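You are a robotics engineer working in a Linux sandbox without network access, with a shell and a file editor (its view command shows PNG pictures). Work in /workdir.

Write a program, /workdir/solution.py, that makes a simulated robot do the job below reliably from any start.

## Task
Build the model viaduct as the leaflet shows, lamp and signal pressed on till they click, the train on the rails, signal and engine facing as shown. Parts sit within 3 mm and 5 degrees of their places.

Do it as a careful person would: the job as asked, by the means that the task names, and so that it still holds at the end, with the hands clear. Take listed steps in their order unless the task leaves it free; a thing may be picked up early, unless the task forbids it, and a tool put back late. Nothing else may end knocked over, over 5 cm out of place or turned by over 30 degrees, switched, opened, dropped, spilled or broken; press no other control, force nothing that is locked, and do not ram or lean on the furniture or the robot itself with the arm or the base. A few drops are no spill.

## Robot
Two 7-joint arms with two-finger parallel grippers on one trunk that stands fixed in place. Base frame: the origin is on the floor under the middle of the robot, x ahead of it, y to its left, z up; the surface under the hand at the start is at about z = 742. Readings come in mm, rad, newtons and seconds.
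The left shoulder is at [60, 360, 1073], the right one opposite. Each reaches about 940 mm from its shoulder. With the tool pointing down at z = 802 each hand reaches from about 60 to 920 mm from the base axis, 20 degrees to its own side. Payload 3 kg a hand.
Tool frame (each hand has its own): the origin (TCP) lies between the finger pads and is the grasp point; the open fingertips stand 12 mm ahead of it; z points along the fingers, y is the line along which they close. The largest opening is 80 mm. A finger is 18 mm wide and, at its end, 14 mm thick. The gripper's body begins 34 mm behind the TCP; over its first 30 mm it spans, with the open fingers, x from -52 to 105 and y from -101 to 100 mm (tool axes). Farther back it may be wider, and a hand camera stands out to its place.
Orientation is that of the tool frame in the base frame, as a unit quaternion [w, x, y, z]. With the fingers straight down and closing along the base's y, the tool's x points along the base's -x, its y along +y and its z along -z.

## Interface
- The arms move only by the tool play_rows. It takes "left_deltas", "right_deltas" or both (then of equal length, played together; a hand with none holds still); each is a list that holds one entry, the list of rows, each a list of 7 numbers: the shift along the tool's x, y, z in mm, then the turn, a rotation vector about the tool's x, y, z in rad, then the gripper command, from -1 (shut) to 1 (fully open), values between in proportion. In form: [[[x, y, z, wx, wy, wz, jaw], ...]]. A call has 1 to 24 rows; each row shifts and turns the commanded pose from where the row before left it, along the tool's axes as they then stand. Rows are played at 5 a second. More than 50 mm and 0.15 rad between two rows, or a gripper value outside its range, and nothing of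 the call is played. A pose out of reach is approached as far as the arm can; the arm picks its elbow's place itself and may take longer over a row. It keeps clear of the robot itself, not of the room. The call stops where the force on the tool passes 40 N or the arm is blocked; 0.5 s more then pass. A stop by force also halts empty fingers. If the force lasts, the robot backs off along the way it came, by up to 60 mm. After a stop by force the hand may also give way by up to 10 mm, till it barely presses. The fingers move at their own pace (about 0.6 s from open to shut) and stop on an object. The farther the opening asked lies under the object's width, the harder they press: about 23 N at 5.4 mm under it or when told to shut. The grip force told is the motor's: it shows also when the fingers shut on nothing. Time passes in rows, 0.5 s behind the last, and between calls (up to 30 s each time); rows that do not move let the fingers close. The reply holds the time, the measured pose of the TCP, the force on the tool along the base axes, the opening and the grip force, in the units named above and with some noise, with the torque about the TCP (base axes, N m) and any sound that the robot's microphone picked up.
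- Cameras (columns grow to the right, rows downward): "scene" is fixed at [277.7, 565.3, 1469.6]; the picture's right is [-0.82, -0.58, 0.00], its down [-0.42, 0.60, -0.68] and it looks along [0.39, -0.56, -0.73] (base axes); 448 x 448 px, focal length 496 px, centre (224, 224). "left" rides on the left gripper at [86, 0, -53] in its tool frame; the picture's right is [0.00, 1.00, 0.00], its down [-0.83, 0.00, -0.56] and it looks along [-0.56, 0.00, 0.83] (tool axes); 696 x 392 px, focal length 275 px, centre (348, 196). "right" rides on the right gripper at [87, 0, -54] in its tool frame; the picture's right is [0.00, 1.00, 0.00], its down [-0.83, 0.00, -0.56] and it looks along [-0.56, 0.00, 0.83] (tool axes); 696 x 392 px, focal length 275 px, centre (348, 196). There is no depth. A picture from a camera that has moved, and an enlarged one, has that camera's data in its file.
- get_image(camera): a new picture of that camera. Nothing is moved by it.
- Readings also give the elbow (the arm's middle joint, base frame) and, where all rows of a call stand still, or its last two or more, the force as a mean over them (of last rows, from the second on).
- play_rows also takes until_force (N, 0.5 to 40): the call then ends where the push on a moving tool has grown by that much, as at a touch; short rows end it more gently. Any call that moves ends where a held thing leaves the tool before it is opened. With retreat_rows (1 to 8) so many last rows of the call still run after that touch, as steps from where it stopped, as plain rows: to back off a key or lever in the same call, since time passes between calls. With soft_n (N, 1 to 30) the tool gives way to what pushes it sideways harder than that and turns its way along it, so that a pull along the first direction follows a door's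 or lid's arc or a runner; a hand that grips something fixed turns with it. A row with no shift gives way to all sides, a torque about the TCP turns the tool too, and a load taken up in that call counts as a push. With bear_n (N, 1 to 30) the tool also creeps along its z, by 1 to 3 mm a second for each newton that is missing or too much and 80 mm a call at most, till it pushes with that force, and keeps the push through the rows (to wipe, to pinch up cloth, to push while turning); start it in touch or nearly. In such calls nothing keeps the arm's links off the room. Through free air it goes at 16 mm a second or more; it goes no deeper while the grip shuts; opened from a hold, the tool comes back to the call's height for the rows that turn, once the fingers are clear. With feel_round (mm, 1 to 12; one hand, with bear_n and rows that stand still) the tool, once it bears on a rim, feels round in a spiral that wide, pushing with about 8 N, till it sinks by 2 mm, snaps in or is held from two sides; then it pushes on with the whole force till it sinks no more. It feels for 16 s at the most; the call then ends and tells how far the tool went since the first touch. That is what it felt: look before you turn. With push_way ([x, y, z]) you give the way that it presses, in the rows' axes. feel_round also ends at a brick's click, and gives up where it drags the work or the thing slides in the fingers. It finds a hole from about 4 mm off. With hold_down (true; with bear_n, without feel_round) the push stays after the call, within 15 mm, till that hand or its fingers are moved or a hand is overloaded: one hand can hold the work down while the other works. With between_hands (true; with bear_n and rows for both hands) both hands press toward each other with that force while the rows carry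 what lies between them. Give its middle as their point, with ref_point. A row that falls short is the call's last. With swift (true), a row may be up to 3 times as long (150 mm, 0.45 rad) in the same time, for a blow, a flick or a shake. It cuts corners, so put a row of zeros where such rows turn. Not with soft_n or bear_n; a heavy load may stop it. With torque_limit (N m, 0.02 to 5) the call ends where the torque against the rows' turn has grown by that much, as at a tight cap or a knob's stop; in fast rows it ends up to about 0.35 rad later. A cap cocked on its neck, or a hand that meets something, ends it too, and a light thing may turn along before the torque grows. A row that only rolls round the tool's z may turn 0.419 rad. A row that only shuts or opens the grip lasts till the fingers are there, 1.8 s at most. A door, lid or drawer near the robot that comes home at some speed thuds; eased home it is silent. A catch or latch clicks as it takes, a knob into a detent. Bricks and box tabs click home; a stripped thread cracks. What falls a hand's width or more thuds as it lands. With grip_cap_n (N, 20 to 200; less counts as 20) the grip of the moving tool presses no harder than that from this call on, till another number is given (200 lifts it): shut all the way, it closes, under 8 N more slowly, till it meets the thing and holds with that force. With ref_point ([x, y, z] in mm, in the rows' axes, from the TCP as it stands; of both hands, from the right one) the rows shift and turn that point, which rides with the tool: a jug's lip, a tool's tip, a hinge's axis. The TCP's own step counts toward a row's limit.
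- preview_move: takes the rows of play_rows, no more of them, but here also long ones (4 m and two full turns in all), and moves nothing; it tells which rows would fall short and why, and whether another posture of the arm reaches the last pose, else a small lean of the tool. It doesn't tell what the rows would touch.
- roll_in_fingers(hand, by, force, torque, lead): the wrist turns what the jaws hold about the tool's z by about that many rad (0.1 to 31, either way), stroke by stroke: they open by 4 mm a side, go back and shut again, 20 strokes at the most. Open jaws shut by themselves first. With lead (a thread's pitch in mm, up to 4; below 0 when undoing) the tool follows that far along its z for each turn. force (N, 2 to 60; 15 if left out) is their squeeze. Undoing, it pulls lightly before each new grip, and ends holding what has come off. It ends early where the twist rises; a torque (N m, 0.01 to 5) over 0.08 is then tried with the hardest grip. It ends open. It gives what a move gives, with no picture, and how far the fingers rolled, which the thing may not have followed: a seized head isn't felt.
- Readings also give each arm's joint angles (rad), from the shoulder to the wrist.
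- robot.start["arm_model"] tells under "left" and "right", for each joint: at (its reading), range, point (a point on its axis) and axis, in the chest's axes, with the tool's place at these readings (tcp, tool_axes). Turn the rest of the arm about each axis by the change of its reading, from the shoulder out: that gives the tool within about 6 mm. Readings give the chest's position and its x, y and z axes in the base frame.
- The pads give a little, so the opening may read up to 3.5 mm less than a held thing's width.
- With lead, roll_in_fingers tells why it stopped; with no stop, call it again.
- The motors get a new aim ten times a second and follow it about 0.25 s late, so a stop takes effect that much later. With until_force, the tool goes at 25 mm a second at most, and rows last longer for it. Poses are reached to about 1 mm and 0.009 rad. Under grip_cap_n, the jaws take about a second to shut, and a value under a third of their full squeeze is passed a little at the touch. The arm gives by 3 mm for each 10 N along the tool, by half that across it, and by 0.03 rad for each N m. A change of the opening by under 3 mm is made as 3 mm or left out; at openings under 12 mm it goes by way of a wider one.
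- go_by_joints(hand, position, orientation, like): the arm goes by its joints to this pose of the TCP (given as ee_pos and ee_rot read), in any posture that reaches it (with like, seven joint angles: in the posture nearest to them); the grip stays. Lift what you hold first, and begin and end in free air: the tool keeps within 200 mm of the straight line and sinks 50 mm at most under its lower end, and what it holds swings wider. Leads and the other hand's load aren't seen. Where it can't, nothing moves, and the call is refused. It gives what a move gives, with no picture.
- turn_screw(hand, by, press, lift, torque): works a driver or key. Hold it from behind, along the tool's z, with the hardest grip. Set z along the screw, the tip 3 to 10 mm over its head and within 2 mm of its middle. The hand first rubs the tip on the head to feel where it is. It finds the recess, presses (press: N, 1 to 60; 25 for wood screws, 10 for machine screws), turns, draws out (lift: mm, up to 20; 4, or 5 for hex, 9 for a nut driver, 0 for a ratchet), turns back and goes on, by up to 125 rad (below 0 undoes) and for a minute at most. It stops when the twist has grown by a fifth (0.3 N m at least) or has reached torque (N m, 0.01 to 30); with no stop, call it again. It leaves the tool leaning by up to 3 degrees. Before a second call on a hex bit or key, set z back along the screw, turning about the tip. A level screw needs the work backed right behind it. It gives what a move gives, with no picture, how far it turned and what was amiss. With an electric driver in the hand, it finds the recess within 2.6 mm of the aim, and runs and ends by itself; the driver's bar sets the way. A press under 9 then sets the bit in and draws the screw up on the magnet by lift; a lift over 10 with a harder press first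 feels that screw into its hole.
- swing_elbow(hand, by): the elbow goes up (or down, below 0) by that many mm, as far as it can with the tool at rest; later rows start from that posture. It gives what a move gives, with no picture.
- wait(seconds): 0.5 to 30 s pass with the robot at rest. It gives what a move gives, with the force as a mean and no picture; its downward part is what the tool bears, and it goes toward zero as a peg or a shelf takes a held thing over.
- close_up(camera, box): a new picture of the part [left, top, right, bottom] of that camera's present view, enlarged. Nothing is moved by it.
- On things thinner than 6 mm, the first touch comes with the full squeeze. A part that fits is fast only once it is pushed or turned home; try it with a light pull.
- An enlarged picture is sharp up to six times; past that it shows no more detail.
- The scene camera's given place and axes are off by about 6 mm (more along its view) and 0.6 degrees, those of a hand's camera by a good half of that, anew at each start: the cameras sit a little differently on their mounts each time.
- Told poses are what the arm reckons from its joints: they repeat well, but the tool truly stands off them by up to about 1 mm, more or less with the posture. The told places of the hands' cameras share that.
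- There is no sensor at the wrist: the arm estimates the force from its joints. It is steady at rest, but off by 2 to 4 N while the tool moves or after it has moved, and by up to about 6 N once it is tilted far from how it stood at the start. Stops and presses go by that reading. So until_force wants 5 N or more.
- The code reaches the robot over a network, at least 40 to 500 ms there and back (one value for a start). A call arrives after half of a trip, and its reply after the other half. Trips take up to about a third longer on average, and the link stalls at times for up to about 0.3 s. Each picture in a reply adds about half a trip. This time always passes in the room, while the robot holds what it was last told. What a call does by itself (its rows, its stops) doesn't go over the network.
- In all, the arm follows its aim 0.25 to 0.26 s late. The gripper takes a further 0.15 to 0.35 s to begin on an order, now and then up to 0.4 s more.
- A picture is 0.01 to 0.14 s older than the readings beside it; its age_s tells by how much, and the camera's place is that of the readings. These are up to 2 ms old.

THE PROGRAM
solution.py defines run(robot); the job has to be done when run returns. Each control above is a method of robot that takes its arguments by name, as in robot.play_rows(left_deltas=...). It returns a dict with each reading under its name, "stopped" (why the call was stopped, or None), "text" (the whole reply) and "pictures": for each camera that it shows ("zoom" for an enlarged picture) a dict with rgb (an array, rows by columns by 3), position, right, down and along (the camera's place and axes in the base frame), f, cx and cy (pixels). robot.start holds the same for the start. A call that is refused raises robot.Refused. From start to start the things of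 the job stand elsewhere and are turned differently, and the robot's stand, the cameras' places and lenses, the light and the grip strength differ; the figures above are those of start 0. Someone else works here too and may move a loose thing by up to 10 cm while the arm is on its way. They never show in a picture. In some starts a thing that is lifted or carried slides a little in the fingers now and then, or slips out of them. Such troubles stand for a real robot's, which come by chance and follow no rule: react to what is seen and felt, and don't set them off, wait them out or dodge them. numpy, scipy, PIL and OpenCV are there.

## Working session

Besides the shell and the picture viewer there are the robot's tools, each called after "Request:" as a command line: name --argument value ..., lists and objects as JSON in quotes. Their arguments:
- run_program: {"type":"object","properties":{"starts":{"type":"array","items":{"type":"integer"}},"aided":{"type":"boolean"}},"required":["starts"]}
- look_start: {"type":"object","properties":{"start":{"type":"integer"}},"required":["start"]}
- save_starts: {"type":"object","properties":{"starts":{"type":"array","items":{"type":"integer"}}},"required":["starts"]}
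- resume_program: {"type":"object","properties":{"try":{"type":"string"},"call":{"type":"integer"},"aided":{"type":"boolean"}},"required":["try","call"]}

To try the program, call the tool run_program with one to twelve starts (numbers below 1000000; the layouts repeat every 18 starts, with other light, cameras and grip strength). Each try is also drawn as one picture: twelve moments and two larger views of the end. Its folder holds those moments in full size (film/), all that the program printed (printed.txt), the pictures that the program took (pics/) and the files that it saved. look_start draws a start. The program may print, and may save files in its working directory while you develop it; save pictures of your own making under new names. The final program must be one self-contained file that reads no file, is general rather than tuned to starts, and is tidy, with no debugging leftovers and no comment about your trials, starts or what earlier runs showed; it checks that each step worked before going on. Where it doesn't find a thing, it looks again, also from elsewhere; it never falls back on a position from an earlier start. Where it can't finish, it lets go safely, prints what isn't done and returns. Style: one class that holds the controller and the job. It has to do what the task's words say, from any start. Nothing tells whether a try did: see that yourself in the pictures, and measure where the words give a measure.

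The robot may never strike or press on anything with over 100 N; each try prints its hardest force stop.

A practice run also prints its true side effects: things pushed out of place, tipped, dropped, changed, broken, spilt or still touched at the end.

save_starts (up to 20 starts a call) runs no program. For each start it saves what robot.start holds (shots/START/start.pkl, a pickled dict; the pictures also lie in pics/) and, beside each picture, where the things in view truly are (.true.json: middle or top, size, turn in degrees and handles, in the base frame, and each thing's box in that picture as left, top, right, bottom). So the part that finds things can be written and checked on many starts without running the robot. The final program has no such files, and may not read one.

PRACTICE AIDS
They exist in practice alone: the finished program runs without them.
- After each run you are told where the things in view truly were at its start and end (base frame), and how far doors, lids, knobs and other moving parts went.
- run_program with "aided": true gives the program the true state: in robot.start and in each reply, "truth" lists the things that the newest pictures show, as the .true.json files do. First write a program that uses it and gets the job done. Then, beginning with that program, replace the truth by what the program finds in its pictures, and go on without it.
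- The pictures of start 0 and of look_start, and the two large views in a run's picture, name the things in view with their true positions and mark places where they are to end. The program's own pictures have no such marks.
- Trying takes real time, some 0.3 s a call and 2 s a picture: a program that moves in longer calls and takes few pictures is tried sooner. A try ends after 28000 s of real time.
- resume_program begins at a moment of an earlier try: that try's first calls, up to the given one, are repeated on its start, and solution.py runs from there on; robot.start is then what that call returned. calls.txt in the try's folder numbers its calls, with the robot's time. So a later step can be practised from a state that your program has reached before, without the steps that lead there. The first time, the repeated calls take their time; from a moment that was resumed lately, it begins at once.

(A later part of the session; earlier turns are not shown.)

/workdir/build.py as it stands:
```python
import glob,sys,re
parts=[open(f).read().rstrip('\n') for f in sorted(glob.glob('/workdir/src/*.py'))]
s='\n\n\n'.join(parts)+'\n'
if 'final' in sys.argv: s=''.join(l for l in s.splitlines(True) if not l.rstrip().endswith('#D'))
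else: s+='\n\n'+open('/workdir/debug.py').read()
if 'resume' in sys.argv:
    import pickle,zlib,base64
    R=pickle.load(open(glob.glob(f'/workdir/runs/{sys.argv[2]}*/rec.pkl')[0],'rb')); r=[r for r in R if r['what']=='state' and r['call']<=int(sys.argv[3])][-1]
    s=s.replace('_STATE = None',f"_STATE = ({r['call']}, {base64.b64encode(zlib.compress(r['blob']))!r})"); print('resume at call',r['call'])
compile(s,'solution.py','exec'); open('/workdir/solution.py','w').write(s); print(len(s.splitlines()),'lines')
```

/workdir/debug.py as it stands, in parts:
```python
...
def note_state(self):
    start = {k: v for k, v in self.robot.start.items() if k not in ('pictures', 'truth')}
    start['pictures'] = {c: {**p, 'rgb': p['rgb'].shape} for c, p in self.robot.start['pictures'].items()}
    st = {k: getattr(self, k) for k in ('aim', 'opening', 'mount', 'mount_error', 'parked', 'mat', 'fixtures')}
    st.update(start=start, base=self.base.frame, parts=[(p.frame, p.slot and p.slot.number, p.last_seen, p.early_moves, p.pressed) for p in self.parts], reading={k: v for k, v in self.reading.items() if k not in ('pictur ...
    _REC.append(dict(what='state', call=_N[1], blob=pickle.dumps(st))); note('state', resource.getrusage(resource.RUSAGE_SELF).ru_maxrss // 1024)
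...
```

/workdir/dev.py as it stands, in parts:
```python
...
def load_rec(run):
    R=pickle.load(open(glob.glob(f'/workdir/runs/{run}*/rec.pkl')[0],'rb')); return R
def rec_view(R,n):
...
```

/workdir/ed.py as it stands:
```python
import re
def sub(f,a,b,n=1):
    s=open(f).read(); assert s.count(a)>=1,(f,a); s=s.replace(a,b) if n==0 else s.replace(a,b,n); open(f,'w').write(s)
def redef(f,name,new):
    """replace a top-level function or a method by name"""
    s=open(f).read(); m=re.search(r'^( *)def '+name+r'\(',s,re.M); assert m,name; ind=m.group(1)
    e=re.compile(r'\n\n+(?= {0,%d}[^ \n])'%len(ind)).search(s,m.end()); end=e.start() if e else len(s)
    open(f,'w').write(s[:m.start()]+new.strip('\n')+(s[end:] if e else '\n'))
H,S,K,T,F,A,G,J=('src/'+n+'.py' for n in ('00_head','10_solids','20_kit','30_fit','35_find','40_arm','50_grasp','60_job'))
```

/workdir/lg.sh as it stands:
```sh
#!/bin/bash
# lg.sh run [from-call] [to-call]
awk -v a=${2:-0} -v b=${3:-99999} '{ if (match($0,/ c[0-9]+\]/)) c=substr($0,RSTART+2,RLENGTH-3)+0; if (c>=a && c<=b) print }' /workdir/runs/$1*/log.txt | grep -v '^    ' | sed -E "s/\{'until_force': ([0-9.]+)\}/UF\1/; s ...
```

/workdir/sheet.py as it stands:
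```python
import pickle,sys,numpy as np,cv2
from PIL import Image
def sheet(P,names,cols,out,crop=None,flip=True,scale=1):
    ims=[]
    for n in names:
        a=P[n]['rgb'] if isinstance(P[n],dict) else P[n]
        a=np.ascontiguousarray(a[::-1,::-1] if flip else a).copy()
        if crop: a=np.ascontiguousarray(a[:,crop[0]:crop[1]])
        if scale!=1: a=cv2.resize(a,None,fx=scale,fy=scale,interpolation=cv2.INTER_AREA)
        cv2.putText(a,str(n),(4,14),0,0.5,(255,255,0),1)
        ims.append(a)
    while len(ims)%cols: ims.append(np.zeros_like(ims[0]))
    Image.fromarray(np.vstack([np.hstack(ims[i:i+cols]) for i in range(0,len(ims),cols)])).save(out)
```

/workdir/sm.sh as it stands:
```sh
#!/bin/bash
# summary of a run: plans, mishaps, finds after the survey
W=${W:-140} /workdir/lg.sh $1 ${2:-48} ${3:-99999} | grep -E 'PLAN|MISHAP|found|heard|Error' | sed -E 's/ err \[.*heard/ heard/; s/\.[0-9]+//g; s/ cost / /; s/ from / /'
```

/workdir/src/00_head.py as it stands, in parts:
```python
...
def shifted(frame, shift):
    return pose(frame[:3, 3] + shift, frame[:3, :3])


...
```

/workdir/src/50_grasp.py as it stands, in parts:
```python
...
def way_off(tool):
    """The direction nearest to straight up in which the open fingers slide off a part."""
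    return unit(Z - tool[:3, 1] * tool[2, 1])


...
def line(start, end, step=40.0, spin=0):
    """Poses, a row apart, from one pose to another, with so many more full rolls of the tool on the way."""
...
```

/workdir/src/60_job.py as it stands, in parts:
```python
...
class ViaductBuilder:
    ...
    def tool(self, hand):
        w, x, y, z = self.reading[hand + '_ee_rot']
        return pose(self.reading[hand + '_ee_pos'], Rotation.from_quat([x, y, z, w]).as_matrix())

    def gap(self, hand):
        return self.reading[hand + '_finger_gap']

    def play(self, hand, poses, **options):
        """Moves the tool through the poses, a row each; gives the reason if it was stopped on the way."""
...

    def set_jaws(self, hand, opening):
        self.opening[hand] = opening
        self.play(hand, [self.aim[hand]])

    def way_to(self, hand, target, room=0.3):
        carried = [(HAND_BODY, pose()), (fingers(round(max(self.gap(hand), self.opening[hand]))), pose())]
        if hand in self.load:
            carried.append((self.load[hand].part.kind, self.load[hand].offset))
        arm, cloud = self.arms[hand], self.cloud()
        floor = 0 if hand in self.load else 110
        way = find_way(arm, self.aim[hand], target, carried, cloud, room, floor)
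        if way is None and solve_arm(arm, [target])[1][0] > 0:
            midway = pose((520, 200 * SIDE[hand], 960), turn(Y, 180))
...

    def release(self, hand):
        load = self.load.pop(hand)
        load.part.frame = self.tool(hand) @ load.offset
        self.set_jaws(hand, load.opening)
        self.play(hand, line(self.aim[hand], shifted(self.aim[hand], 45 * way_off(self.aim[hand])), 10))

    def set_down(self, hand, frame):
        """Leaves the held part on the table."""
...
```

```bash
cd /workdir && sed -i 's#/workdir/runs/$1\*/log.txt#/workdir/runs/$1/log.txt#' lg.sh && sed -i "s#runs/{run}\*/rec.pkl#runs/{run}/rec.pkl#" dev.py && sed -i "s#{sys.argv\[2\]}\*/rec#{sys.argv[2]}/rec#" build.py; for s in 0 1 7 10; do echo "== $s"; ./sm.sh 017_start$s 48 | head -22; done 2>&1 | cut -c1-130; W=170 ./lg.sh 017_start0 85 118 | grep -v 'play r' | head -50
```

```text
== 0
[c62] PLAN wagon right 11 w 44 lean 15 15 <743,-65,742 yaw70 tilt0> to <379,-240,740 yaw120 tilt0>
[c66] MISHAP the wagon is not where it was
[c73] found wagon 0 <734,-14,743 yaw76 tilt0>
[c73] PLAN abutment left 0 w 13 lean 0 0 <797,299,741 yaw100 tilt0> to slot
[c94] PLAN abutment left 0 w 13 lean 1 0 <744,169,742 yaw107 tilt0> to slot
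[c111] MISHAP the abutment does not sit right
[c125] play l 13 t=284 [ 491 16 1050] heard: thud
[c152] MISHAP the abutment is nowhere to be seen
[c192] MISHAP the abutment is nowhere to be seen
[c229] MISHAP the abutment is nowhere to be seen
[c265] MISHAP the abutment is nowhere to be seen
[c303] MISHAP the abutment is nowhere to be seen
[c343] MISHAP the abutment is nowhere to be seen
[c379] MISHAP the abutment is nowhere to be seen
== 1
[c49] found deck 0 <462,-62,741 yaw-68 tilt1>
[c49] found arch 0 <473,259,741 yaw150 tilt1>
[c49] found track 0 <514,-320,742 yaw-85 tilt0>
[c49] found arch 0 <488,166,742 yaw42 tilt0>
[c49] found arch 0 <586,210,742 yaw94 tilt0>
[c49] found parapet 0 <565,-340,742 yaw-89 tilt2>
[c49] found parapet 0 <629,-334,742 yaw-85 tilt2>
[c49] found lamp 0 <771,-394,750 yaw110 tilt93>
[c49] found pier 0 <727,275,742 yaw61 tilt0>
[c49] found pier 0 <624,105,742 yaw-155 tilt0>
[c49] found hut 0 <734,36,741 yaw155 tilt0>
[c49] found signal 0 <685,-57,750 yaw148 tilt95>
[c49] found engine 0 <709,-388,742 yaw-139 tilt0>
[c49] found abutment 0 <657,206,743 yaw-147 tilt0>
[c49] found abutment 0 <731,180,743 yaw-156 tilt0>
[c49] PLAN signal left 28 w 4 lean 29 66 <685,-57,750 yaw148 tilt95> to <382,-211,740 yaw-30 tilt0>
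[c65] PLAN abutment left 0 w 13 lean 0 0 <731,180,743 yaw-156 tilt0> to slot
[c83] PLAN abutment left 0 w 13 lean 0 0 <657,206,743 yaw-147 tilt0> to slot
[c90] MISHAP the abutment slipped out of the fingers
[c91] play l 1 t=223 [646 115 957] heard: thud, thud
[c98] found abutment 0 <669,193,758 yaw-113 tilt89>
[c127] found wagon 0 <687,-315,743 yaw-170 tilt0>
== 7
[c62] PLAN abutment left 0 w 13 lean 0 0 <834,250,743 yaw-140 tilt0> to slot
[c79] PLAN abutment left 0 w 13 lean 0 0 <721,403,742 yaw1 tilt0> to slot
[c96] PLAN pier left 0 w 44 lean 0 0 <756,288,742 yaw-159 tilt0> to slot
[c115] PLAN pier left 0 w 44 lean 1 0 <844,328,742 yaw78 tilt0> to slot
[c131] PLAN hut right 4 w 30 lean 15 15 <839,-90,742 yaw-64 tilt0> to slot
[c150] PLAN arch left 0 w 36 lean 0 0 <580,306,742 yaw47 tilt0> to slot
[c170] PLAN arch left 0 w 36 lean 1 0 <681,285,742 yaw-53 tilt0> to slot
[c187] PLAN arch right 0 w 36 lean 2 0 <578,225,741 yaw-164 tilt1> to slot
[c208] PLAN deck right 0 w 58 lean 0 0 <454,-0,740 yaw0 tilt0> to slot
[c225] PLAN track right 5 w 24 lean 0 0 <604,-222,742 yaw89 tilt0> to slot
[c242] PLAN parapet right 3 w 8 lean 1 0 <642,-231,742 yaw-90 tilt1> to slot
[c259] PLAN parapet right 3 w 8 lean 1 0 <677,-218,741 yaw-90 tilt1> to slot
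[c275] PLAN lamp right 29 w 15 lean 4 4 <859,-338,749 yaw-31 tilt94> to <518,21,748 yaw118 tilt94>
[c289] PLAN lamp right 19 w 4 lean 31 63 <517,22,748 yaw115 tilt94> to <529,0,740 yaw0 tilt0>
[c306] PLAN lamp left 1 w 4 lean 15 15 <528,-0,740 yaw-0 tilt0> to slot
[c325] play l 9 UF25 t=712 [765 140 886] heard: snap
[c329] MISHAP there is no way to take the signal to its place
[c337] MISHAP there is no way to take the signal to its place
[c345] MISHAP there is no way to take the signal to its place
[c353] MISHAP there is no way to take the signal to its place
[c361] MISHAP there is no way to take the signal to its place
[c369] MISHAP there is no way to take the signal to its place
== 10
[c54] MISHAP the abutment slipped out of the fingers
[c91] MISHAP the abutment is nowhere to be seen
[c130] found abutment 0 <914,300,741 yaw-152 tilt1>
[c130] PLAN abutment left 8 w 13 lean 43 45 <914,300,741 yaw-152 tilt1> to slot
[c153] PLAN abutment left 0 w 13 lean 0 0 <788,139,742 yaw111 tilt0> to slot
[c161] MISHAP the abutment slipped out of the fingers
[c170] found abutment 0 <798,118,742 yaw93 tilt0>
[c170] PLAN abutment left 0 w 13 lean 0 0 <798,118,742 yaw93 tilt0> to slot
[c188] PLAN pier left 9 w 44 lean 0 0 <753,208,743 yaw157 tilt0> to <479,0,740 yaw0 tilt0>
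[c202] PLAN pier right 0 w 44 lean 0 0 <479,-1,740 yaw-0 tilt0> to slot
[c222] PLAN pier left 10 w 44 lean 1 0 <842,253,743 yaw13 tilt0> to <479,0,740 yaw0 tilt0>
[c238] PLAN pier right 1 w 44 lean 15 15 <479,-0,740 yaw0 tilt0> to slot
[c256] PLAN hut left 45 w 30 lean 2 0 <658,231,742 yaw-86 tilt1> to <504,0,740 yaw0 tilt0>
[c271] PLAN hut left 45 w 30 lean 0 0 <505,-0,740 yaw0 tilt0> to <504,0,740 yaw0 tilt0>
[c284] PLAN hut left 45 w 30 lean 0 0 <504,-0,740 yaw0 tilt0> to <504,0,740 yaw0 tilt0>
[c297] PLAN hut left 45 w 30 lean 0 0 <504,-0,740 yaw0 tilt0> to <504,0,740 yaw0 tilt0>
[c310] PLAN hut left 45 w 30 lean 0 0 <504,-0,740 yaw0 tilt0> to <504,0,740 yaw0 tilt0>
[c323] PLAN hut left 45 w 30 lean 0 0 <504,0,740 yaw0 tilt0> to <504,0,740 yaw0 tilt0>
[c336] PLAN hut left 45 w 30 lean 0 0 <503,-0,740 yaw0 tilt0> to <504,0,740 yaw0 tilt0>
[c349] PLAN hut left 45 w 30 lean 0 0 <503,-0,740 yaw0 tilt0> to <504,0,740 yaw0 tilt0>
[c362] PLAN hut left 45 w 30 lean 0 0 <504,-0,740 yaw-0 tilt0> to <504,0,740 yaw0 tilt0>
[c375] PLAN hut left 45 w 30 lean 0 0 <504,-0,740 yaw-0 tilt0> to <504,0,740 yaw0 tilt0>
[c85] play l 17 t=198 [645.4 41.9 864.6] err [ 1.2 0.1 -0.3] 0.32 F [0.8, -2.0, -0.1] gap 13.00 
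[c86] load v28 abutment 0.76 <644.6,36.3,780.2 yaw90.2 tilt0.2> d [-0.4 -0.1 -0. ] [ 0.1 0.1 -0. ]
[c86] site v28 asm 1.00 <642.3,-15.6,742.0 yaw-90.1 tilt0.1> d [-0. 0. 0.] [-0. 0.1 -0. ]
[c87] play l 6 t=200 [643.8 97. 859.4] err [0.7 0. 0.1] 0.32 F [1.0, -1.7, -0.2] gap 13.00 
[c88] play l 5 UF10 t=202 [643.1 96.7 847. ] err [ 0.1 -0.2 -0.3] 0.36 F [0.9, -1.3, 0.7] gap 13.00 
[c89] load v29 abutment 0.80 <643.3,91.4,762.7 yaw90.2 tilt0.5> d [0.1 0. 0.1] [ 0. -0.6 0. ]
[c89] site v29 asm 0.99 <642.6,-15.5,741.8 yaw-90.1 tilt0.1> d [ 0. 0. -0.] [-0. 0. -0.]
[c89] miss [0.6 0.4 0.3]
[c90] play l 1 UF10 t=202 [643.9 97.1 845.7] err [ 0.6 -0.1 -0.1] 0.17 F [0.6, -1.5, 1.0] gap 13.00 
[c91] play l 11 UF7 t=205 [643.8 97.1 836.7] err [ 0.5 -0.1 2.9] 0.18 F [-1.2, -1.6, 5.2] gap 13.00 
[c92] play l 1 t=207 [643.8 97.2 836.6] err [0.5 0. 2.8] 0.08 F [-0.4, -2.0, 1.3] gap 22.00 
[c93] play l 7 t=209 [643.6 97.3 879.4] err [ 0.1 -0.1 -1.3] 0.18 F [0.2, -1.8, -1.1] gap 22.00 
[c94] site v30 asm 0.99 <642.6,-15.6,742.1 yaw-90.1 tilt0.1> d [-0. -0. 0.] [0. 0. 0.]
[c94] built v30 abutment 0.93 <643.5,91.2,752.0 yaw89.3 tilt0.5> d [ 0.2 -0.2 -0.1] [ 0. -0.6 -0.6]
[c94] state 397
[c94] PLAN abutment left cost 0.10 w 13 lean 1 0 from <744.7,169.9,742.4 yaw107.2 tilt0.8> to slot
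[c95] play l 5 t=212 [742.5 173.4 875.8] err [-0.8 0.1 -1.7] 0.19 F [1.2, -1.6, 0.1] gap 22.00 
[c96] loose v31 abutment 0.94 <743.8,169.5,742.2 yaw107.0 tilt0.3> d [-1.2 0.1 -0.2] [-0.7 -0.3 -0.2]
[c97] play l 4 UF10 t=214 [741.9 174.8 861.6] err [ 0.1 0.3 -0.6] 0.55 F [0.9, -1.6, 0.6] gap 22.00 
[c98] play l 10 UF7 t=217 [741.7 174.2 826.3] err [-0. -0.3 -0.9] 0.55 F [1.2, -2.2, 1.6] gap 22.00 
[c99] play l 1 t=218 [741.7 174.2 826.3] err [-0. -0.3 -0.9] 0.55 F [1.0, -2.2, 1.6] gap 13.00 
[c100] play l 5 t=220 [741.8 174.4 851.5] err [ 0.1 0. -0.3] 0.55 F [0.8, -2.2, -0.8] gap 13.00 
[c101] play l 24 t=225 [674.5 4.1 954.1] err [ 0.7 -0.4 -1.9] 0.37 F [-0.1, -0.3, 0.8] gap 13.00 
[c102] play l 14 t=229 [643.5 -73.4 863.9] err [ 0.8 -0.3 -1.3] 0.64 F [2.2, -1.8, -0.5] gap 13.00 
[c103] load v32 abutment 0.72 <643.8,-67.8,779.7 yaw-89.8 tilt0.5> d [ 0. 0.1 -0. ] [-0. 0.1 -0.2]
[c103] site v32 asm 0.99 <643.2,-15.9,741.8 yaw-90.1 tilt0.0> d [-0. 0. -0.] [-0. -0. 0.]
[c104] play l 6 t=231 [ 643.4 -128. 858.4] err [ 0.4 0.3 -0.6] 0.42 F [1.8, -1.9, 0.2] gap 13.00 
[c105] play l 5 UF10 t=232 [ 643. -128.6 847.3] err [-0.1 -0.2 0.4] 0.44 F [0.9, -1.8, 0.6] gap 13.00 
[c106] load v33 abutment 0.73 <644.2,-123.5,763.0 yaw-89.8 tilt0.1> d [ 0.1 -0. 0.1] [-0. 0. -0.]
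[c106] site v33 asm 0.99 <643.1,-15.9,741.7 yaw-90.1 tilt0.0> d [-0. -0. -0.] [ 0. -0. 0.]
[c106] miss [1.3 0.8 0.3]
[c107] play l 1 UF10 t=233 [ 641.9 -127.7 844.8] err [-0.1 -0. -0.4] 0.30 F [0.3, -2.7, 0.0] gap 13.00 
[c108] play l 11 UF7 t=236 [ 642.2 -127.8 836.2] err [ 0.2 -0.1 0. ] 0.25 F [-0.3, -1.9, 1.9] gap 13.00 STOP11
[c109] play l 1 t=242 [ 642.2 -127.8 836.2] err [ 0.2 -0.1 0. ] 0.19 F [-0.4, -2.1, 1.8] gap 13.00 
[c110] play l 7 t=244 [ 642.2 -127.5 881.1] err [ 0.1 0.2 -0.1] 0.25 F [-0.4, -2.2, -0.6] gap 13.00 
[c111] site v34 asm 0.98 <642.8,-15.8,741.8 yaw-90.1 tilt0.0> d [-0. -0. 0.] [ 0. -0. -0.]
[c111] built v34 abutment 0.21 <642.3,-122.7,751.9 yaw-91.6 tilt1.3> d [0.2 1.1 0.2] [-1.2 0.5 -1.5]
[c111] MISHAP the abutment does not sit right
[c112] play l 7 t=246 [ 642.7 -127.7 926.3] err [ 0.6 -0.1 0.1] 0.25 F [1.3, -1.5, -0.1] gap 13.00 
[c112] state 397
[c113] play l 24 t=252 [ 391.9 444.2 1054.7] err [-2.9 -1.5 2.3] 0.44 F [1.0, -1.3, 0.0] gap 13.00 
[c114] play l 2 t=253 [ 378.9 479.1 1060.8] err [-1.1 -0.9 0.8] 0.58 F [0.3, -1.8, 0.9] gap 13.00 
```

```bash
cd /workdir && grep -E ' c(92|109|110|125)\] ' runs/017_start0/log.txt | cut -c1-400; W=120 ./lg.sh 017_start0 115 135 | grep 'play l'; sed -n 105,113p runs/017_start0/calls.txt; grep 'play l' runs/017_start0/log.txt | tail -3 | cut -c1-200; cat runs/017_start0/printed.txt
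```

```text
[222s c92]  play l 1  t=207 [643.8  97.2 836.6] err [0.5 0.  2.8] 0.08 F [-0.4, -2.0, 1.3] gap 22.00  
[264s c109]  play l 1  t=242 [ 642.2 -127.8  836.2] err [ 0.2 -0.1  0. ] 0.19 F [-0.4, -2.1, 1.8] gap 13.00  
[267s c110]  play l 7  t=244 [ 642.2 -127.5  881.1] err [ 0.1  0.2 -0.1] 0.25 F [-0.4, -2.2, -0.6] gap 13.00  
[317s c125]  play l 13  t=284 [ 491.1   16.7 1050.1] err [ 1.5  1.2 -0.6] 0.56 F [0.8, -1.0, -0.6] gap 22.00  heard: thud
[c125] play l 13 t=284 [ 491.1 16.7 1050.1] err [ 1.5 1.2 -0.6] 0.56 F [0.8, -1.0, -0.6] gap 22.00 heard: thud
[c127] play l 6 t=286 [ 490. 175.9 1051. ] err [0.4 0.8 0.3] 0.55 F [0.4, -2.2, -0.3] gap 22.00 
[c129] play l 6 t=288 [ 487.9 335.1 1051.3] err [-1.7 0.4 0.6] 0.53 F [-0.9, -1.5, -0.5] gap 22.00 
[c131] play l 24 t=293 [ 609.7 335.9 1062.3] err [-0.7 1.2 -0. ] 0.59 F [-0.1, -2.5, 0.5] gap 22.00 
[c132] play l 21 t=298 [ 715.8 336. 1072.6] err [-0.6 1.5 0.3] 0.57 F [1.2, -1.9, -0.5] gap 22.00 
[c134] play l 6 t=300 [ 718. 176.2 1071.7] err [ 1.6 1.3 -0.6] 0.66 F [-0.3, -0.3, 1.1] gap 22.00 
105 232.3 s play_rows
106 232.4 s close_up
107 233.3 s play_rows
108 236.5 s play_rows
109 242.1 s play_rows
110 244.0 s play_rows
111 244.1 s close_up
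112 246.2 s play_rows
113 251.6 s play_rows
[1037s c362]  play l 6  t=940 [ 728.8  160.6 1072.9] err [-0.3 -1.8  0.6] 0.52 F [0.9, -0.6, 0.8] gap 22.00  
[1045s c364]  play l 15  t=947 [ 381.3  481.7 1058.8] err [ 1.3  1.7 -1.2] 0.58 F [2.1, -1.4, 0.1] gap 22.00  
[1046s c365]  play l 1  t=948 [ 380.7  482.  1059. ] err [ 0.2  1.2 -0.5] 0.54 F [1.8, -1.3, 0.2] gap 22.00  
Gave up: the abutment is nowhere to be seen. Not built in: abutment, pier, pier, hut, arch, arch, arch, deck, track, parapet, parapet, lamp, signal, wagon, engine.
```

View /workdir/runs/017_start0/film.png

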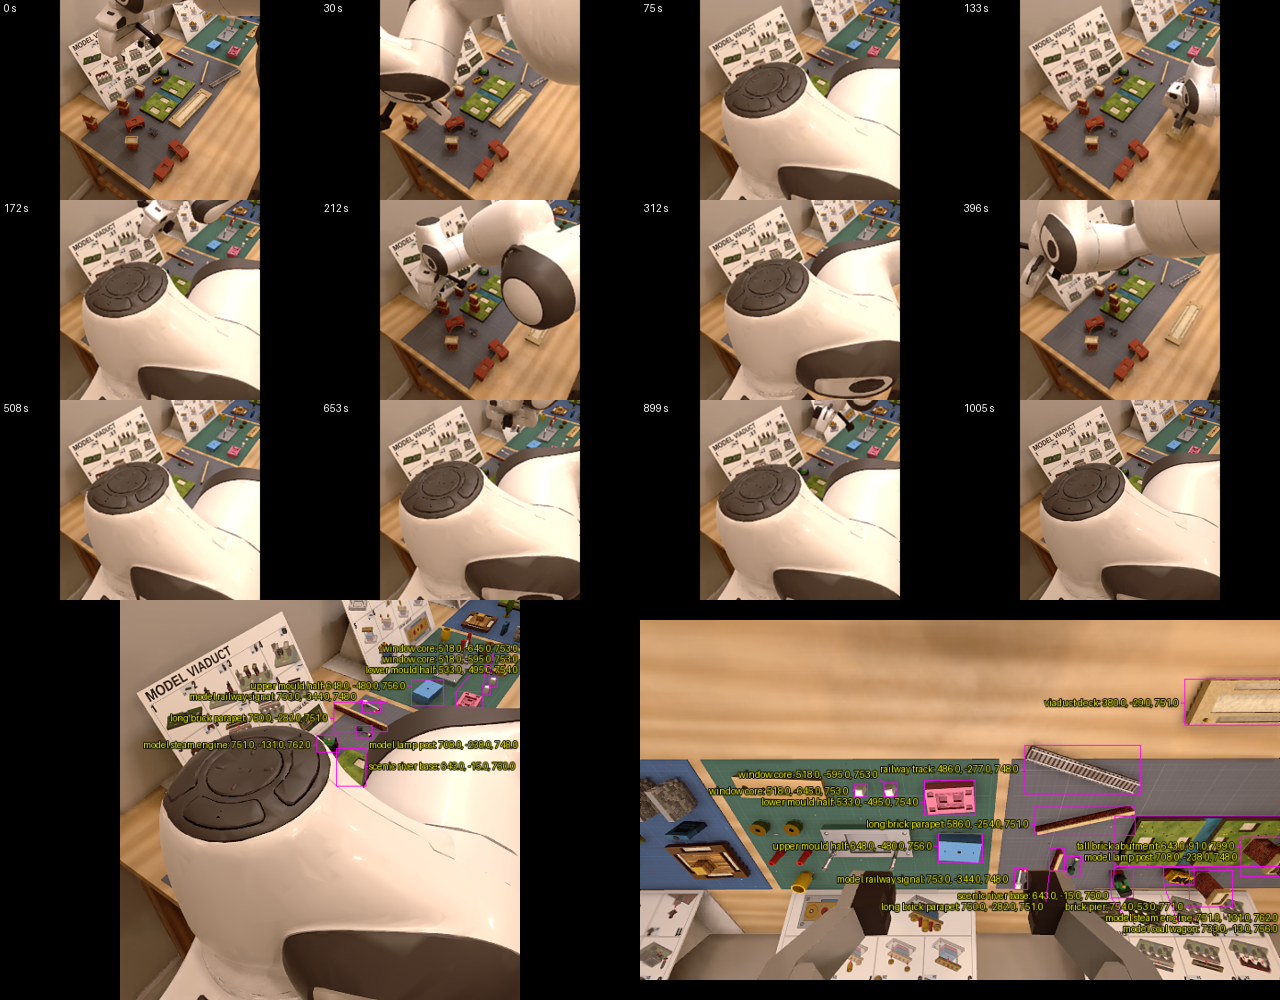

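```bash
cd /workdir && python - <<'EOF'
from ed import *
sub('build.py',"compile(s,","if 'survey' in sys.argv: s+='\\nViaductBuilder.build = lambda self: note_state(self)\\n'\ncompile(s,")
redef(J,'set_jaws','''
    def set_jaws(self, hand, opening):
        """Opens or shuts the fingers; an order that they don't follow is given again with another width."""
        before = self.gap(hand)
        for change in (0, 4, 0, 8, 0):
            self.opening[hand] = opening + (change if opening < 70 else -change)
            self.play(hand, [self.aim[hand]])
            if abs(self.gap(hand) - opening) < max(3.2, abs(before - opening) - 2):
                self.opening[hand] *= opening > 0
                return
        raise RuntimeError('the fingers do not follow')
''')
redef(J,'release','''
    def release(self, hand):
        self.set_jaws(hand, self.load[hand].opening)
        load = self.load.pop(hand)
        load.part.frame = self.tool(hand) @ load.offset
        self.play(hand, line(self.aim[hand], shifted(self.aim[hand], 45 * way_off(self.aim[hand])), 10))
''')
EOF
python build.py survey
```

```text
2009 lines
```

Request:
run_program --starts '[6,9,11,12,14,15,16,17]'

```text
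start 6: the program ran to its end; ended at 137 s after 47 calls; force stops 0; side effects: none; picture: runs/018_start6/film.png
truly, at the start (base frame, mm): scenic river base middle [707.0, -87.0, 750.0], turned -86.0 degrees; tall brick abutment middle [778.0, 295.0, 789.0], turned -142.0 degrees; brick pier middle [714.0, 271.0, 771.0], turned 13.0 degrees; long brick parapet middle [599.0, -364.0, 751.0], turned 84.0 degrees; tall brick abutment middle [764.0, 191.0, 789.0], turned -121.0 degrees; brick pier middle [682.0, 148.0, 771.0], turned -84.0 degrees; long brick parapet middle [727.0, -268.0, 751.0], turned -171.0 degrees; brick arch middle [512.0, 195.0, 761.0], turned -167.0 degrees; brick arch middle [514.0, 110.0, 762.0], turned 99.0 degrees; brick arch middle [666.0, 203.0, 762.0], turned -177.0 degrees; viaduct deck middle [527.0, -78.0, 752.0], turned -60.0 degrees; railway track middle [515.0, -389.0, 748.0], turned 64.0 degrees; model steam engine middle [810.0, -347.0, 762.0], turned 41.0 degrees; model coal wagon middle [539.0, -242.0, 756.0], turned 81.0 degrees; model lineside hut middle [526.0, 261.0, 757.0], turned 153.0 degrees; model lamp post middle [720.0, -353.0, 748.0], turned -58.0 degrees
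truly, at the end (base frame, mm): scenic river base middle [707.0, -87.0, 750.0], turned -86.0 degrees; tall brick abutment middle [778.0, 295.0, 789.0], turned -142.0 degrees; brick pier middle [714.0, 271.0, 771.0], turned 13.0 degrees; long brick parapet middle [599.0, -364.0, 751.0], turned 84.0 degrees; tall brick abutment middle [764.0, 191.0, 789.0], turned -121.0 degrees; brick pier middle [682.0, 148.0, 771.0], turned -84.0 degrees; long brick parapet middle [727.0, -268.0, 751.0], turned -171.0 degrees; brick arch middle [512.0, 195.0, 761.0], turned -167.0 degrees; brick arch middle [514.0, 110.0, 762.0], turned 99.0 degrees; brick arch middle [666.0, 203.0, 762.0], turned -177.0 degrees; viaduct deck middle [527.0, -78.0, 752.0], turned -60.0 degrees; railway track middle [515.0, -389.0, 748.0], turned 64.0 degrees; model steam engine middle [810.0, -347.0, 762.0], turned 41.0 degrees; model coal wagon middle [539.0, -242.0, 756.0], turned 81.0 degrees; model lineside hut middle [526.0, 261.0, 757.0], turned 153.0 degrees; model lamp post middle [720.0, -353.0, 748.0], turned -58.0 degrees

start 9: the program ran to its end; ended at 132 s after 47 calls; force stops 0; side effects: none; picture: runs/018_start9/film.png
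truly, at the start (base frame, mm): scenic river base middle [743.0, -65.0, 750.0], turned -90.0 degrees; tall brick abutment middle [885.0, 247.0, 789.0], turned 54.0 degrees; brick pier middle [768.0, 134.0, 771.0], turned -102.0 degrees; long brick parapet middle [674.0, -361.0, 751.0], turned 93.0 degrees; tall brick abutment middle [742.0, 210.0, 789.0], turned -154.0 degrees; brick pier middle [819.0, 213.0, 771.0], turned 159.0 degrees; long brick parapet middle [786.0, -406.0, 751.0], turned -173.0 degrees; brick arch middle [571.0, 251.0, 761.0], turned -9.0 degrees; brick arch middle [651.0, 156.0, 762.0], turned -31.0 degrees; brick arch middle [714.0, 294.0, 762.0], turned -169.0 degrees; viaduct deck middle [632.0, -43.0, 753.0], turned -93.0 degrees; railway track middle [618.0, -307.0, 748.0], turned -83.0 degrees; model steam engine middle [850.0, -169.0, 762.0], turned 113.0 degrees; model coal wagon middle [809.0, -256.0, 756.0], turned 173.0 degrees; model lineside hut middle [563.0, 105.0, 757.0], turned -111.0 degrees; model lamp post middle [734.0, -248.0, 748.0], turned -62.0 degrees
truly, at the end (base frame, mm): scenic river base middle [743.0, -65.0, 750.0], turned -90.0 degrees; tall brick abutment middle [885.0, 247.0, 789.0], turned 54.0 degrees; brick pier middle [768.0, 134.0, 771.0], turned -102.0 degrees; long brick parapet middle [674.0, -361.0, 751.0], turned 93.0 degrees; tall brick abutment middle [742.0, 210.0, 789.0], turned -154.0 degrees; brick pier middle [819.0, 213.0, 771.0], turned 159.0 degrees; long brick parapet middle [786.0, -406.0, 751.0], turned -173.0 degrees; brick arch middle [571.0, 251.0, 761.0], turned -9.0 degrees; brick arch middle [651.0, 156.0, 762.0], turned -31.0 degrees; brick arch middle [714.0, 294.0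, 762.0], turned -169.0 degrees; viaduct deck middle [632.0, -43.0, 753.0], turned -93.0 degrees; railway track middle [618.0, -307.0, 748.0], turned -83.0 degrees; model steam engine middle [850.0, -169.0, 762.0], turned 113.0 degrees; model coal wagon middle [809.0, -256.0, 756.0], turned 173.0 degrees; model lineside hut middle [563.0, 105.0, 757.0], turned -111.0 degrees; model lamp post middle [734.0, -248.0, 748.0], turned -62.0 degrees

start 11: the program ran to its end; ended at 124 s after 49 calls; force stops 0; side effects: none; picture: runs/018_start11/film.png
truly, at the start (base frame, mm): scenic river base middle [685.0, 95.0, 750.0], turned -95.0 degrees; tall brick abutment middle [664.0, 299.0, 789.0], turned -167.0 degrees; brick pier middle [735.0, 304.0, 771.0], turned -170.0 degrees; long brick parapet middle [605.0, -68.0, 751.0], turned 0.0 degrees; tall brick abutment middle [803.0, 287.0, 789.0], turned -146.0 degrees; brick pier middle [768.0, 388.0, 771.0], turned -71.0 degrees; long brick parapet middle [639.0, -200.0, 751.0], turned -28.0 degrees; brick arch middle [511.0, 430.0, 762.0], turned 71.0 degrees; brick arch middle [572.0, 354.0, 762.0], turned 0.0 degrees; brick arch middle [680.0, 383.0, 762.0], turned -46.0 degrees; viaduct deck middle [563.0, 85.0, 753.0], turned -90.0 degrees; railway track middle [511.0, -192.0, 747.0], turned -101.0 degrees; model steam engine middle [808.0, -295.0, 761.0], turned -113.0 degrees; model coal wagon middle [803.0, -113.0, 756.0], turned -99.0 degrees; model lineside hut middle [796.0, -52.0, 757.0], turned -126.0 degrees; model lamp post middle [575.0, -106.0, 748.0], turned 118.0 degrees
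truly, at the end (base frame, mm): scenic river base middle [685.0, 95.0, 750.0], turned -95.0 degrees; tall brick abutment middle [664.0, 299.0, 789.0], turned -167.0 degrees; brick pier middle [735.0, 304.0, 771.0], turned -170.0 degrees; long brick parapet middle [605.0, -68.0, 751.0], turned 0.0 degrees; tall brick abutment middle [803.0, 287.0, 789.0], turned -146.0 degrees; brick pier middle [768.0, 388.0, 771.0], turned -71.0 degrees; long brick parapet middle [639.0, -200.0, 751.0], turned -28.0 degrees; brick arch middle [511.0, 430.0, 762.0], turned 71.0 degrees; brick arch middle [572.0, 354.0, 762.0], turned 0.0 degrees; brick arch middle [680.0, 383.0, 762.0], turned -46.0 degrees; viaduct deck middle [563.0, 85.0, 753.0], turned -90.0 degrees; railway track middle [511.0, -192.0, 747.0], turned -101.0 degrees; model steam engine middle [808.0, -295.0, 761.0], turned -113.0 degrees; model coal wagon middle [803.0, -113.0, 756.0], turned -99.0 degrees; model lineside hut middle [796.0, -52.0, 757.0], turned -126.0 degrees; model lamp post middle [575.0, -106.0, 748.0], turned 118.0 degrees

start 12: the program ran to its end; ended at 139 s after 49 calls; force stops 0; side effects: none; picture: runs/018_start12/film.png
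truly, at the start (base frame, mm): scenic river base middle [735.0, 5.0, 750.0], turned -90.0 degrees; tall brick abutment middle [515.0, 302.0, 755.0], turned 5.0 degrees; brick pier middle [750.0, 322.0, 771.0], turned -126.0 degrees; long brick parapet middle [665.0, -266.0, 751.0], turned -93.0 degrees; tall brick abutment middle [691.0, 185.0, 789.0], turned 136.0 degrees; brick pier middle [788.0, 253.0, 771.0], turned -101.0 degrees; long brick parapet middle [793.0, -234.0, 751.0], turned -4.0 degrees; brick arch middle [819.0, 184.0, 762.0], turned -5.0 degrees; brick arch middle [602.0, 208.0, 762.0], turned 126.0 degrees; brick arch middle [678.0, 273.0, 762.0], turned -96.0 degrees; viaduct deck middle [613.0, -16.0, 753.0], turned -94.0 degrees; railway track middle [608.0, -270.0, 748.0], turned -92.0 degrees; model steam engine middle [848.0, -162.0, 762.0], turned -47.0 degrees; model coal wagon middle [765.0, -371.0, 756.0], turned -103.0 degrees; model lineside hut middle [815.0, 337.0, 757.0], turned 94.0 degrees; model lamp post middle [830.0, -333.0, 748.0], turned 77.0 degrees
truly, at the end (base frame, mm): scenic river base middle [735.0, 5.0, 750.0], turned -90.0 degrees; tall brick abutment middle [515.0, 302.0, 755.0], turned 5.0 degrees; brick pier middle [750.0, 322.0, 771.0], turned -126.0 degrees; long brick parapet middle [665.0, -266.0, 751.0], turned -93.0 degrees; tall brick abutment middle [691.0, 185.0, 789.0], turned 136.0 degrees; brick pier middle [788.0, 253.0, 771.0], turned -101.0 degrees; long brick parapet middle [793.0, -234.0, 751.0], turned -4.0 degrees; brick arch middle [819.0, 184.0, 762.0], turned -5.0 degrees; brick arch middle [602.0, 208.0, 762.0], turned 126.0 degrees; brick arch middle [678.0, 273.0, 762.0],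 turned -96.0 degrees; viaduct deck middle [613.0, -16.0, 753.0], turned -94.0 degrees; railway track middle [608.0, -270.0, 748.0], turned -92.0 degrees; model steam engine middle [848.0, -162.0, 762.0], turned -47.0 degrees; model coal wagon middle [765.0, -371.0, 756.0], turned -103.0 degrees; model lineside hut middle [815.0, 337.0, 757.0], turned 94.0 degrees; model lamp post middle [830.0, -333.0, 748.0], turned 77.0 degrees

start 14: the program ran to its end; ended at 130 s after 47 calls; force stops 0; side effects: none; picture: runs/018_start14/film.png
truly, at the start (base frame, mm): scenic river base middle [718.0, -116.0, 750.0], turned -91.0 degrees; tall brick abutment middle [880.0, 234.0, 789.0], turned -121.0 degrees; brick pier middle [608.0, 128.0, 771.0], turned 135.0 degrees; long brick parapet middle [670.0, -356.0, 751.0], turned -87.0 degrees; tall brick abutment middle [758.0, 177.0, 789.0], turned 5.0 degrees; brick pier middle [721.0, 70.0, 771.0], turned 146.0 degrees; long brick parapet middle [700.0, -380.0, 751.0], turned -90.0 degrees; brick arch middle [582.0, 208.0, 762.0], turned 54.0 degrees; brick arch middle [816.0, 106.0, 762.0], turned -83.0 degrees; brick arch middle [689.0, 150.0, 762.0], turned -48.0 degrees; viaduct deck middle [598.0, -111.0, 753.0], turned -87.0 degrees; railway track middle [577.0, -347.0, 748.0], turned 62.0 degrees; model steam engine middle [833.0, -79.0, 762.0], turned 9.0 degrees; model coal wagon middle [769.0, -437.0, 756.0], turned 122.0 degrees; model lineside hut middle [790.0, 238.0, 757.0], turned -46.0 degrees; model lamp post middle [773.0, -371.0, 748.0], turned -132.0 degrees
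truly, at the end (base frame, mm): scenic river base middle [718.0, -116.0, 750.0], turned -91.0 degrees; tall brick abutment middle [880.0, 234.0, 789.0], turned -121.0 degrees; brick pier middle [608.0, 128.0, 771.0], turned 135.0 degrees; long brick parapet middle [670.0, -356.0, 751.0], turned -87.0 degrees; tall brick abutment middle [758.0, 177.0, 789.0], turned 5.0 degrees; brick pier middle [721.0, 70.0, 771.0], turned 146.0 degrees; long brick parapet middle [700.0, -380.0, 751.0], turned -90.0 degrees; brick arch middle [582.0, 208.0, 762.0], turned 54.0 degrees; brick arch middle [816.0, 106.0, 762.0], turned -83.0 degrees; brick arch middle [689.0, 150.0, 762.0], turned -48.0 degrees; viaduct deck middle [598.0, -111.0, 753.0], turned -87.0 degrees; railway track middle [577.0, -347.0, 748.0], turned 62.0 degrees; model steam engine middle [833.0, -79.0, 762.0], turned 9.0 degrees; model coal wagon middle [769.0, -437.0, 756.0], turned 122.0 degrees; model lineside hut middle [790.0, 238.0, 757.0], turned -46.0 degrees; model lamp post middle [773.0, -371.0, 748.0], turned -132.0 degrees

start 15: the program ran to its end; ended at 128 s after 49 calls; force stops 0; side effects: none; picture: runs/018_start15/film.png
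truly, at the start (base frame, mm): scenic river base middle [693.0, -65.0, 750.0], turned -90.0 degrees; tall brick abutment middle [766.0, 249.0, 789.0], turned -46.0 degrees; brick pier middle [603.0, 250.0, 771.0], turned -146.0 degrees; long brick parapet middle [619.0, -302.0, 751.0], turned -88.0 degrees; tall brick abutment middle [504.0, 273.0, 788.0], turned 13.0 degrees; brick pier middle [636.0, 150.0, 771.0], turned 160.0 degrees; long brick parapet middle [650.0, -330.0, 751.0], turned -90.0 degrees; brick arch middle [708.0, 120.0, 762.0], turned 176.0 degrees; brick arch middle [566.0, 137.0, 762.0], turned -98.0 degrees; brick arch middle [685.0, 233.0, 762.0], turned -99.0 degrees; viaduct deck middle [540.0, -42.0, 753.0], turned -109.0 degrees; railway track middle [550.0, -331.0, 748.0], turned -105.0 degrees; model steam engine middle [808.0, -354.0, 762.0], turned 58.0 degrees; model coal wagon middle [732.0, -293.0, 756.0], turned -26.0 degrees; model lineside hut middle [795.0, -3.0, 757.0], turned 177.0 degrees; model lamp post middle [702.0, -354.0, 748.0], turned 83.0 degrees
truly, at the end (base frame, mm): scenic river base middle [693.0, -65.0, 750.0], turned -90.0 degrees; tall brick abutment middle [766.0, 249.0, 789.0], turned -46.0 degrees; brick pier middle [603.0, 250.0, 771.0], turned -146.0 degrees; long brick parapet middle [619.0, -302.0, 751.0], turned -88.0 degrees; tall brick abutment middle [504.0, 273.0, 788.0], turned 13.0 degrees; brick pier middle [636.0, 150.0, 771.0], turned 160.0 degrees; long brick parapet middle [650.0, -330.0, 751.0], turned -90.0 degrees; brick arch middle [708.0, 120.0, 762.0], turned 176.0 degrees; brick arch middle [566.0, 137.0, 762.0], turned -98.0 degrees; brick arch middle [685.0, 233.0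, 762.0], turned -99.0 degrees; viaduct deck middle [540.0, -42.0, 753.0], turned -109.0 degrees; railway track middle [550.0, -331.0, 748.0], turned -105.0 degrees; model steam engine middle [808.0, -354.0, 762.0], turned 58.0 degrees; model coal wagon middle [732.0, -293.0, 756.0], turned -26.0 degrees; model lineside hut middle [795.0, -3.0, 757.0], turned 177.0 degrees; model lamp post middle [702.0, -354.0, 748.0], turned 83.0 degrees

start 16: the program ran to its end; ended at 119 s after 51 calls; force stops 0; side effects: none; picture: runs/018_start16/film.png
truly, at the start (base frame, mm): scenic river base middle [628.0, -70.0, 750.0], turned -92.0 degrees; tall brick abutment middle [746.0, 246.0, 789.0], turned 117.0 degrees; brick pier middle [681.0, 148.0, 771.0], turned 162.0 degrees; long brick parapet middle [558.0, -337.0, 751.0], turned -83.0 degrees; tall brick abutment middle [611.0, 112.0, 789.0], turned 19.0 degrees; brick pier middle [604.0, 277.0, 771.0], turned -77.0 degrees; long brick parapet middle [689.0, -268.0, 751.0], turned -179.0 degrees; brick arch middle [497.0, 291.0, 762.0], turned 21.0 degrees; brick arch middle [479.0, 139.0, 761.0], turned 6.0 degrees; brick arch middle [603.0, 196.0, 762.0], turned -117.0 degrees; viaduct deck middle [513.0, -65.0, 753.0], turned -90.0 degrees; railway track middle [503.0, -325.0, 748.0], turned -91.0 degrees; model steam engine middle [742.0, -114.0, 762.0], turned -58.0 degrees; model coal wagon middle [703.0, -401.0, 756.0], turned 107.0 degrees; model lineside hut middle [745.0, 182.0, 757.0], turned -104.0 degrees; model lamp post middle [747.0, -41.0, 748.0], turned 75.0 degrees
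truly, at the end (base frame, mm): scenic river base middle [628.0, -70.0, 750.0], turned -92.0 degrees; tall brick abutment middle [746.0, 246.0, 789.0], turned 117.0 degrees; brick pier middle [681.0, 148.0, 771.0], turned 162.0 degrees; long brick parapet middle [558.0, -337.0, 751.0], turned -83.0 degrees; tall brick abutment middle [611.0, 112.0, 789.0], turned 19.0 degrees; brick pier middle [604.0, 277.0, 771.0], turned -77.0 degrees; long brick parapet middle [689.0, -268.0, 751.0], turned -179.0 degrees; brick arch middle [497.0, 291.0, 762.0], turned 21.0 degrees; brick arch middle [479.0, 139.0, 761.0], turned 6.0 degrees; brick arch middle [603.0, 196.0, 762.0], turned -117.0 degrees; viaduct deck middle [513.0, -65.0, 753.0], turned -90.0 degrees; railway track middle [503.0, -325.0, 748.0], turned -91.0 degrees; model steam engine middle [742.0, -114.0, 762.0], turned -58.0 degrees; model coal wagon middle [703.0, -401.0, 756.0], turned 107.0 degrees; model lineside hut middle [745.0, 182.0, 757.0], turned -104.0 degrees; model lamp post middle [747.0, -41.0, 748.0], turned 75.0 degrees

start 17: the program ran to its end; ended at 125 s after 49 calls; force stops 0; side effects: none; picture: runs/018_start17/film.png
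truly, at the start (base frame, mm): scenic river base middle [661.0, -132.0, 750.0], turned -94.0 degrees; tall brick abutment middle [741.0, 163.0, 789.0], turned 97.0 degrees; brick pier middle [809.0, 182.0, 771.0], turned -178.0 degrees; long brick parapet middle [557.0, -388.0, 751.0], turned -93.0 degrees; tall brick abutment middle [648.0, 216.0, 789.0], turned -91.0 degrees; brick pier middle [507.0, 169.0, 771.0], turned 24.0 degrees; long brick parapet middle [775.0, -286.0, 751.0], turned 91.0 degrees; brick arch middle [487.0, 70.0, 762.0], turned 158.0 degrees; brick arch middle [657.0, 70.0, 762.0], turned 54.0 degrees; brick arch middle [579.0, 162.0, 762.0], turned -82.0 degrees; viaduct deck middle [472.0, -133.0, 752.0], turned 111.0 degrees; railway track middle [507.0, -376.0, 748.0], turned -91.0 degrees; model steam engine middle [677.0, -334.0, 762.0], turned -14.0 degrees; model coal wagon middle [607.0, -440.0, 756.0], turned -10.0 degrees; model lineside hut middle [581.0, 87.0, 757.0], turned -102.0 degrees; model lamp post middle [760.0, -447.0, 748.0], turned -7.0 degrees
truly, at the end (base frame, mm): scenic river base middle [661.0, -132.0, 750.0], turned -94.0 degrees; tall brick abutment middle [741.0, 163.0, 789.0], turned 97.0 degrees; brick pier middle [809.0, 182.0, 771.0], turned -178.0 degrees; long brick parapet middle [557.0, -388.0, 751.0], turned -93.0 degrees; tall brick abutment middle [648.0, 216.0, 789.0], turned -91.0 degrees; brick pier middle [507.0, 169.0, 771.0], turned 24.0 degrees; long brick parapet middle [775.0, -286.0, 751.0], turned 91.0 degrees; brick arch middle [487.0, 70.0, 762.0], turned 158.0 degrees; brick arch middle [657.0, 70.0, 762.0], turned 54.0 degrees; brick arch middle [579.0, 162.0, 762.0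], turned -82.0 degrees; viaduct deck middle [472.0, -133.0, 752.0], turned 111.0 degrees; railway track middle [507.0, -376.0, 748.0], turned -91.0 degrees; model steam engine middle [677.0, -334.0, 762.0], turned -14.0 degrees; model coal wagon middle [607.0, -440.0, 756.0], turned -10.0 degrees; model lineside hut middle [581.0, 87.0, 757.0], turned -102.0 degrees; model lamp post middle [760.0, -447.0, 748.0], turned -7.0 degrees
```

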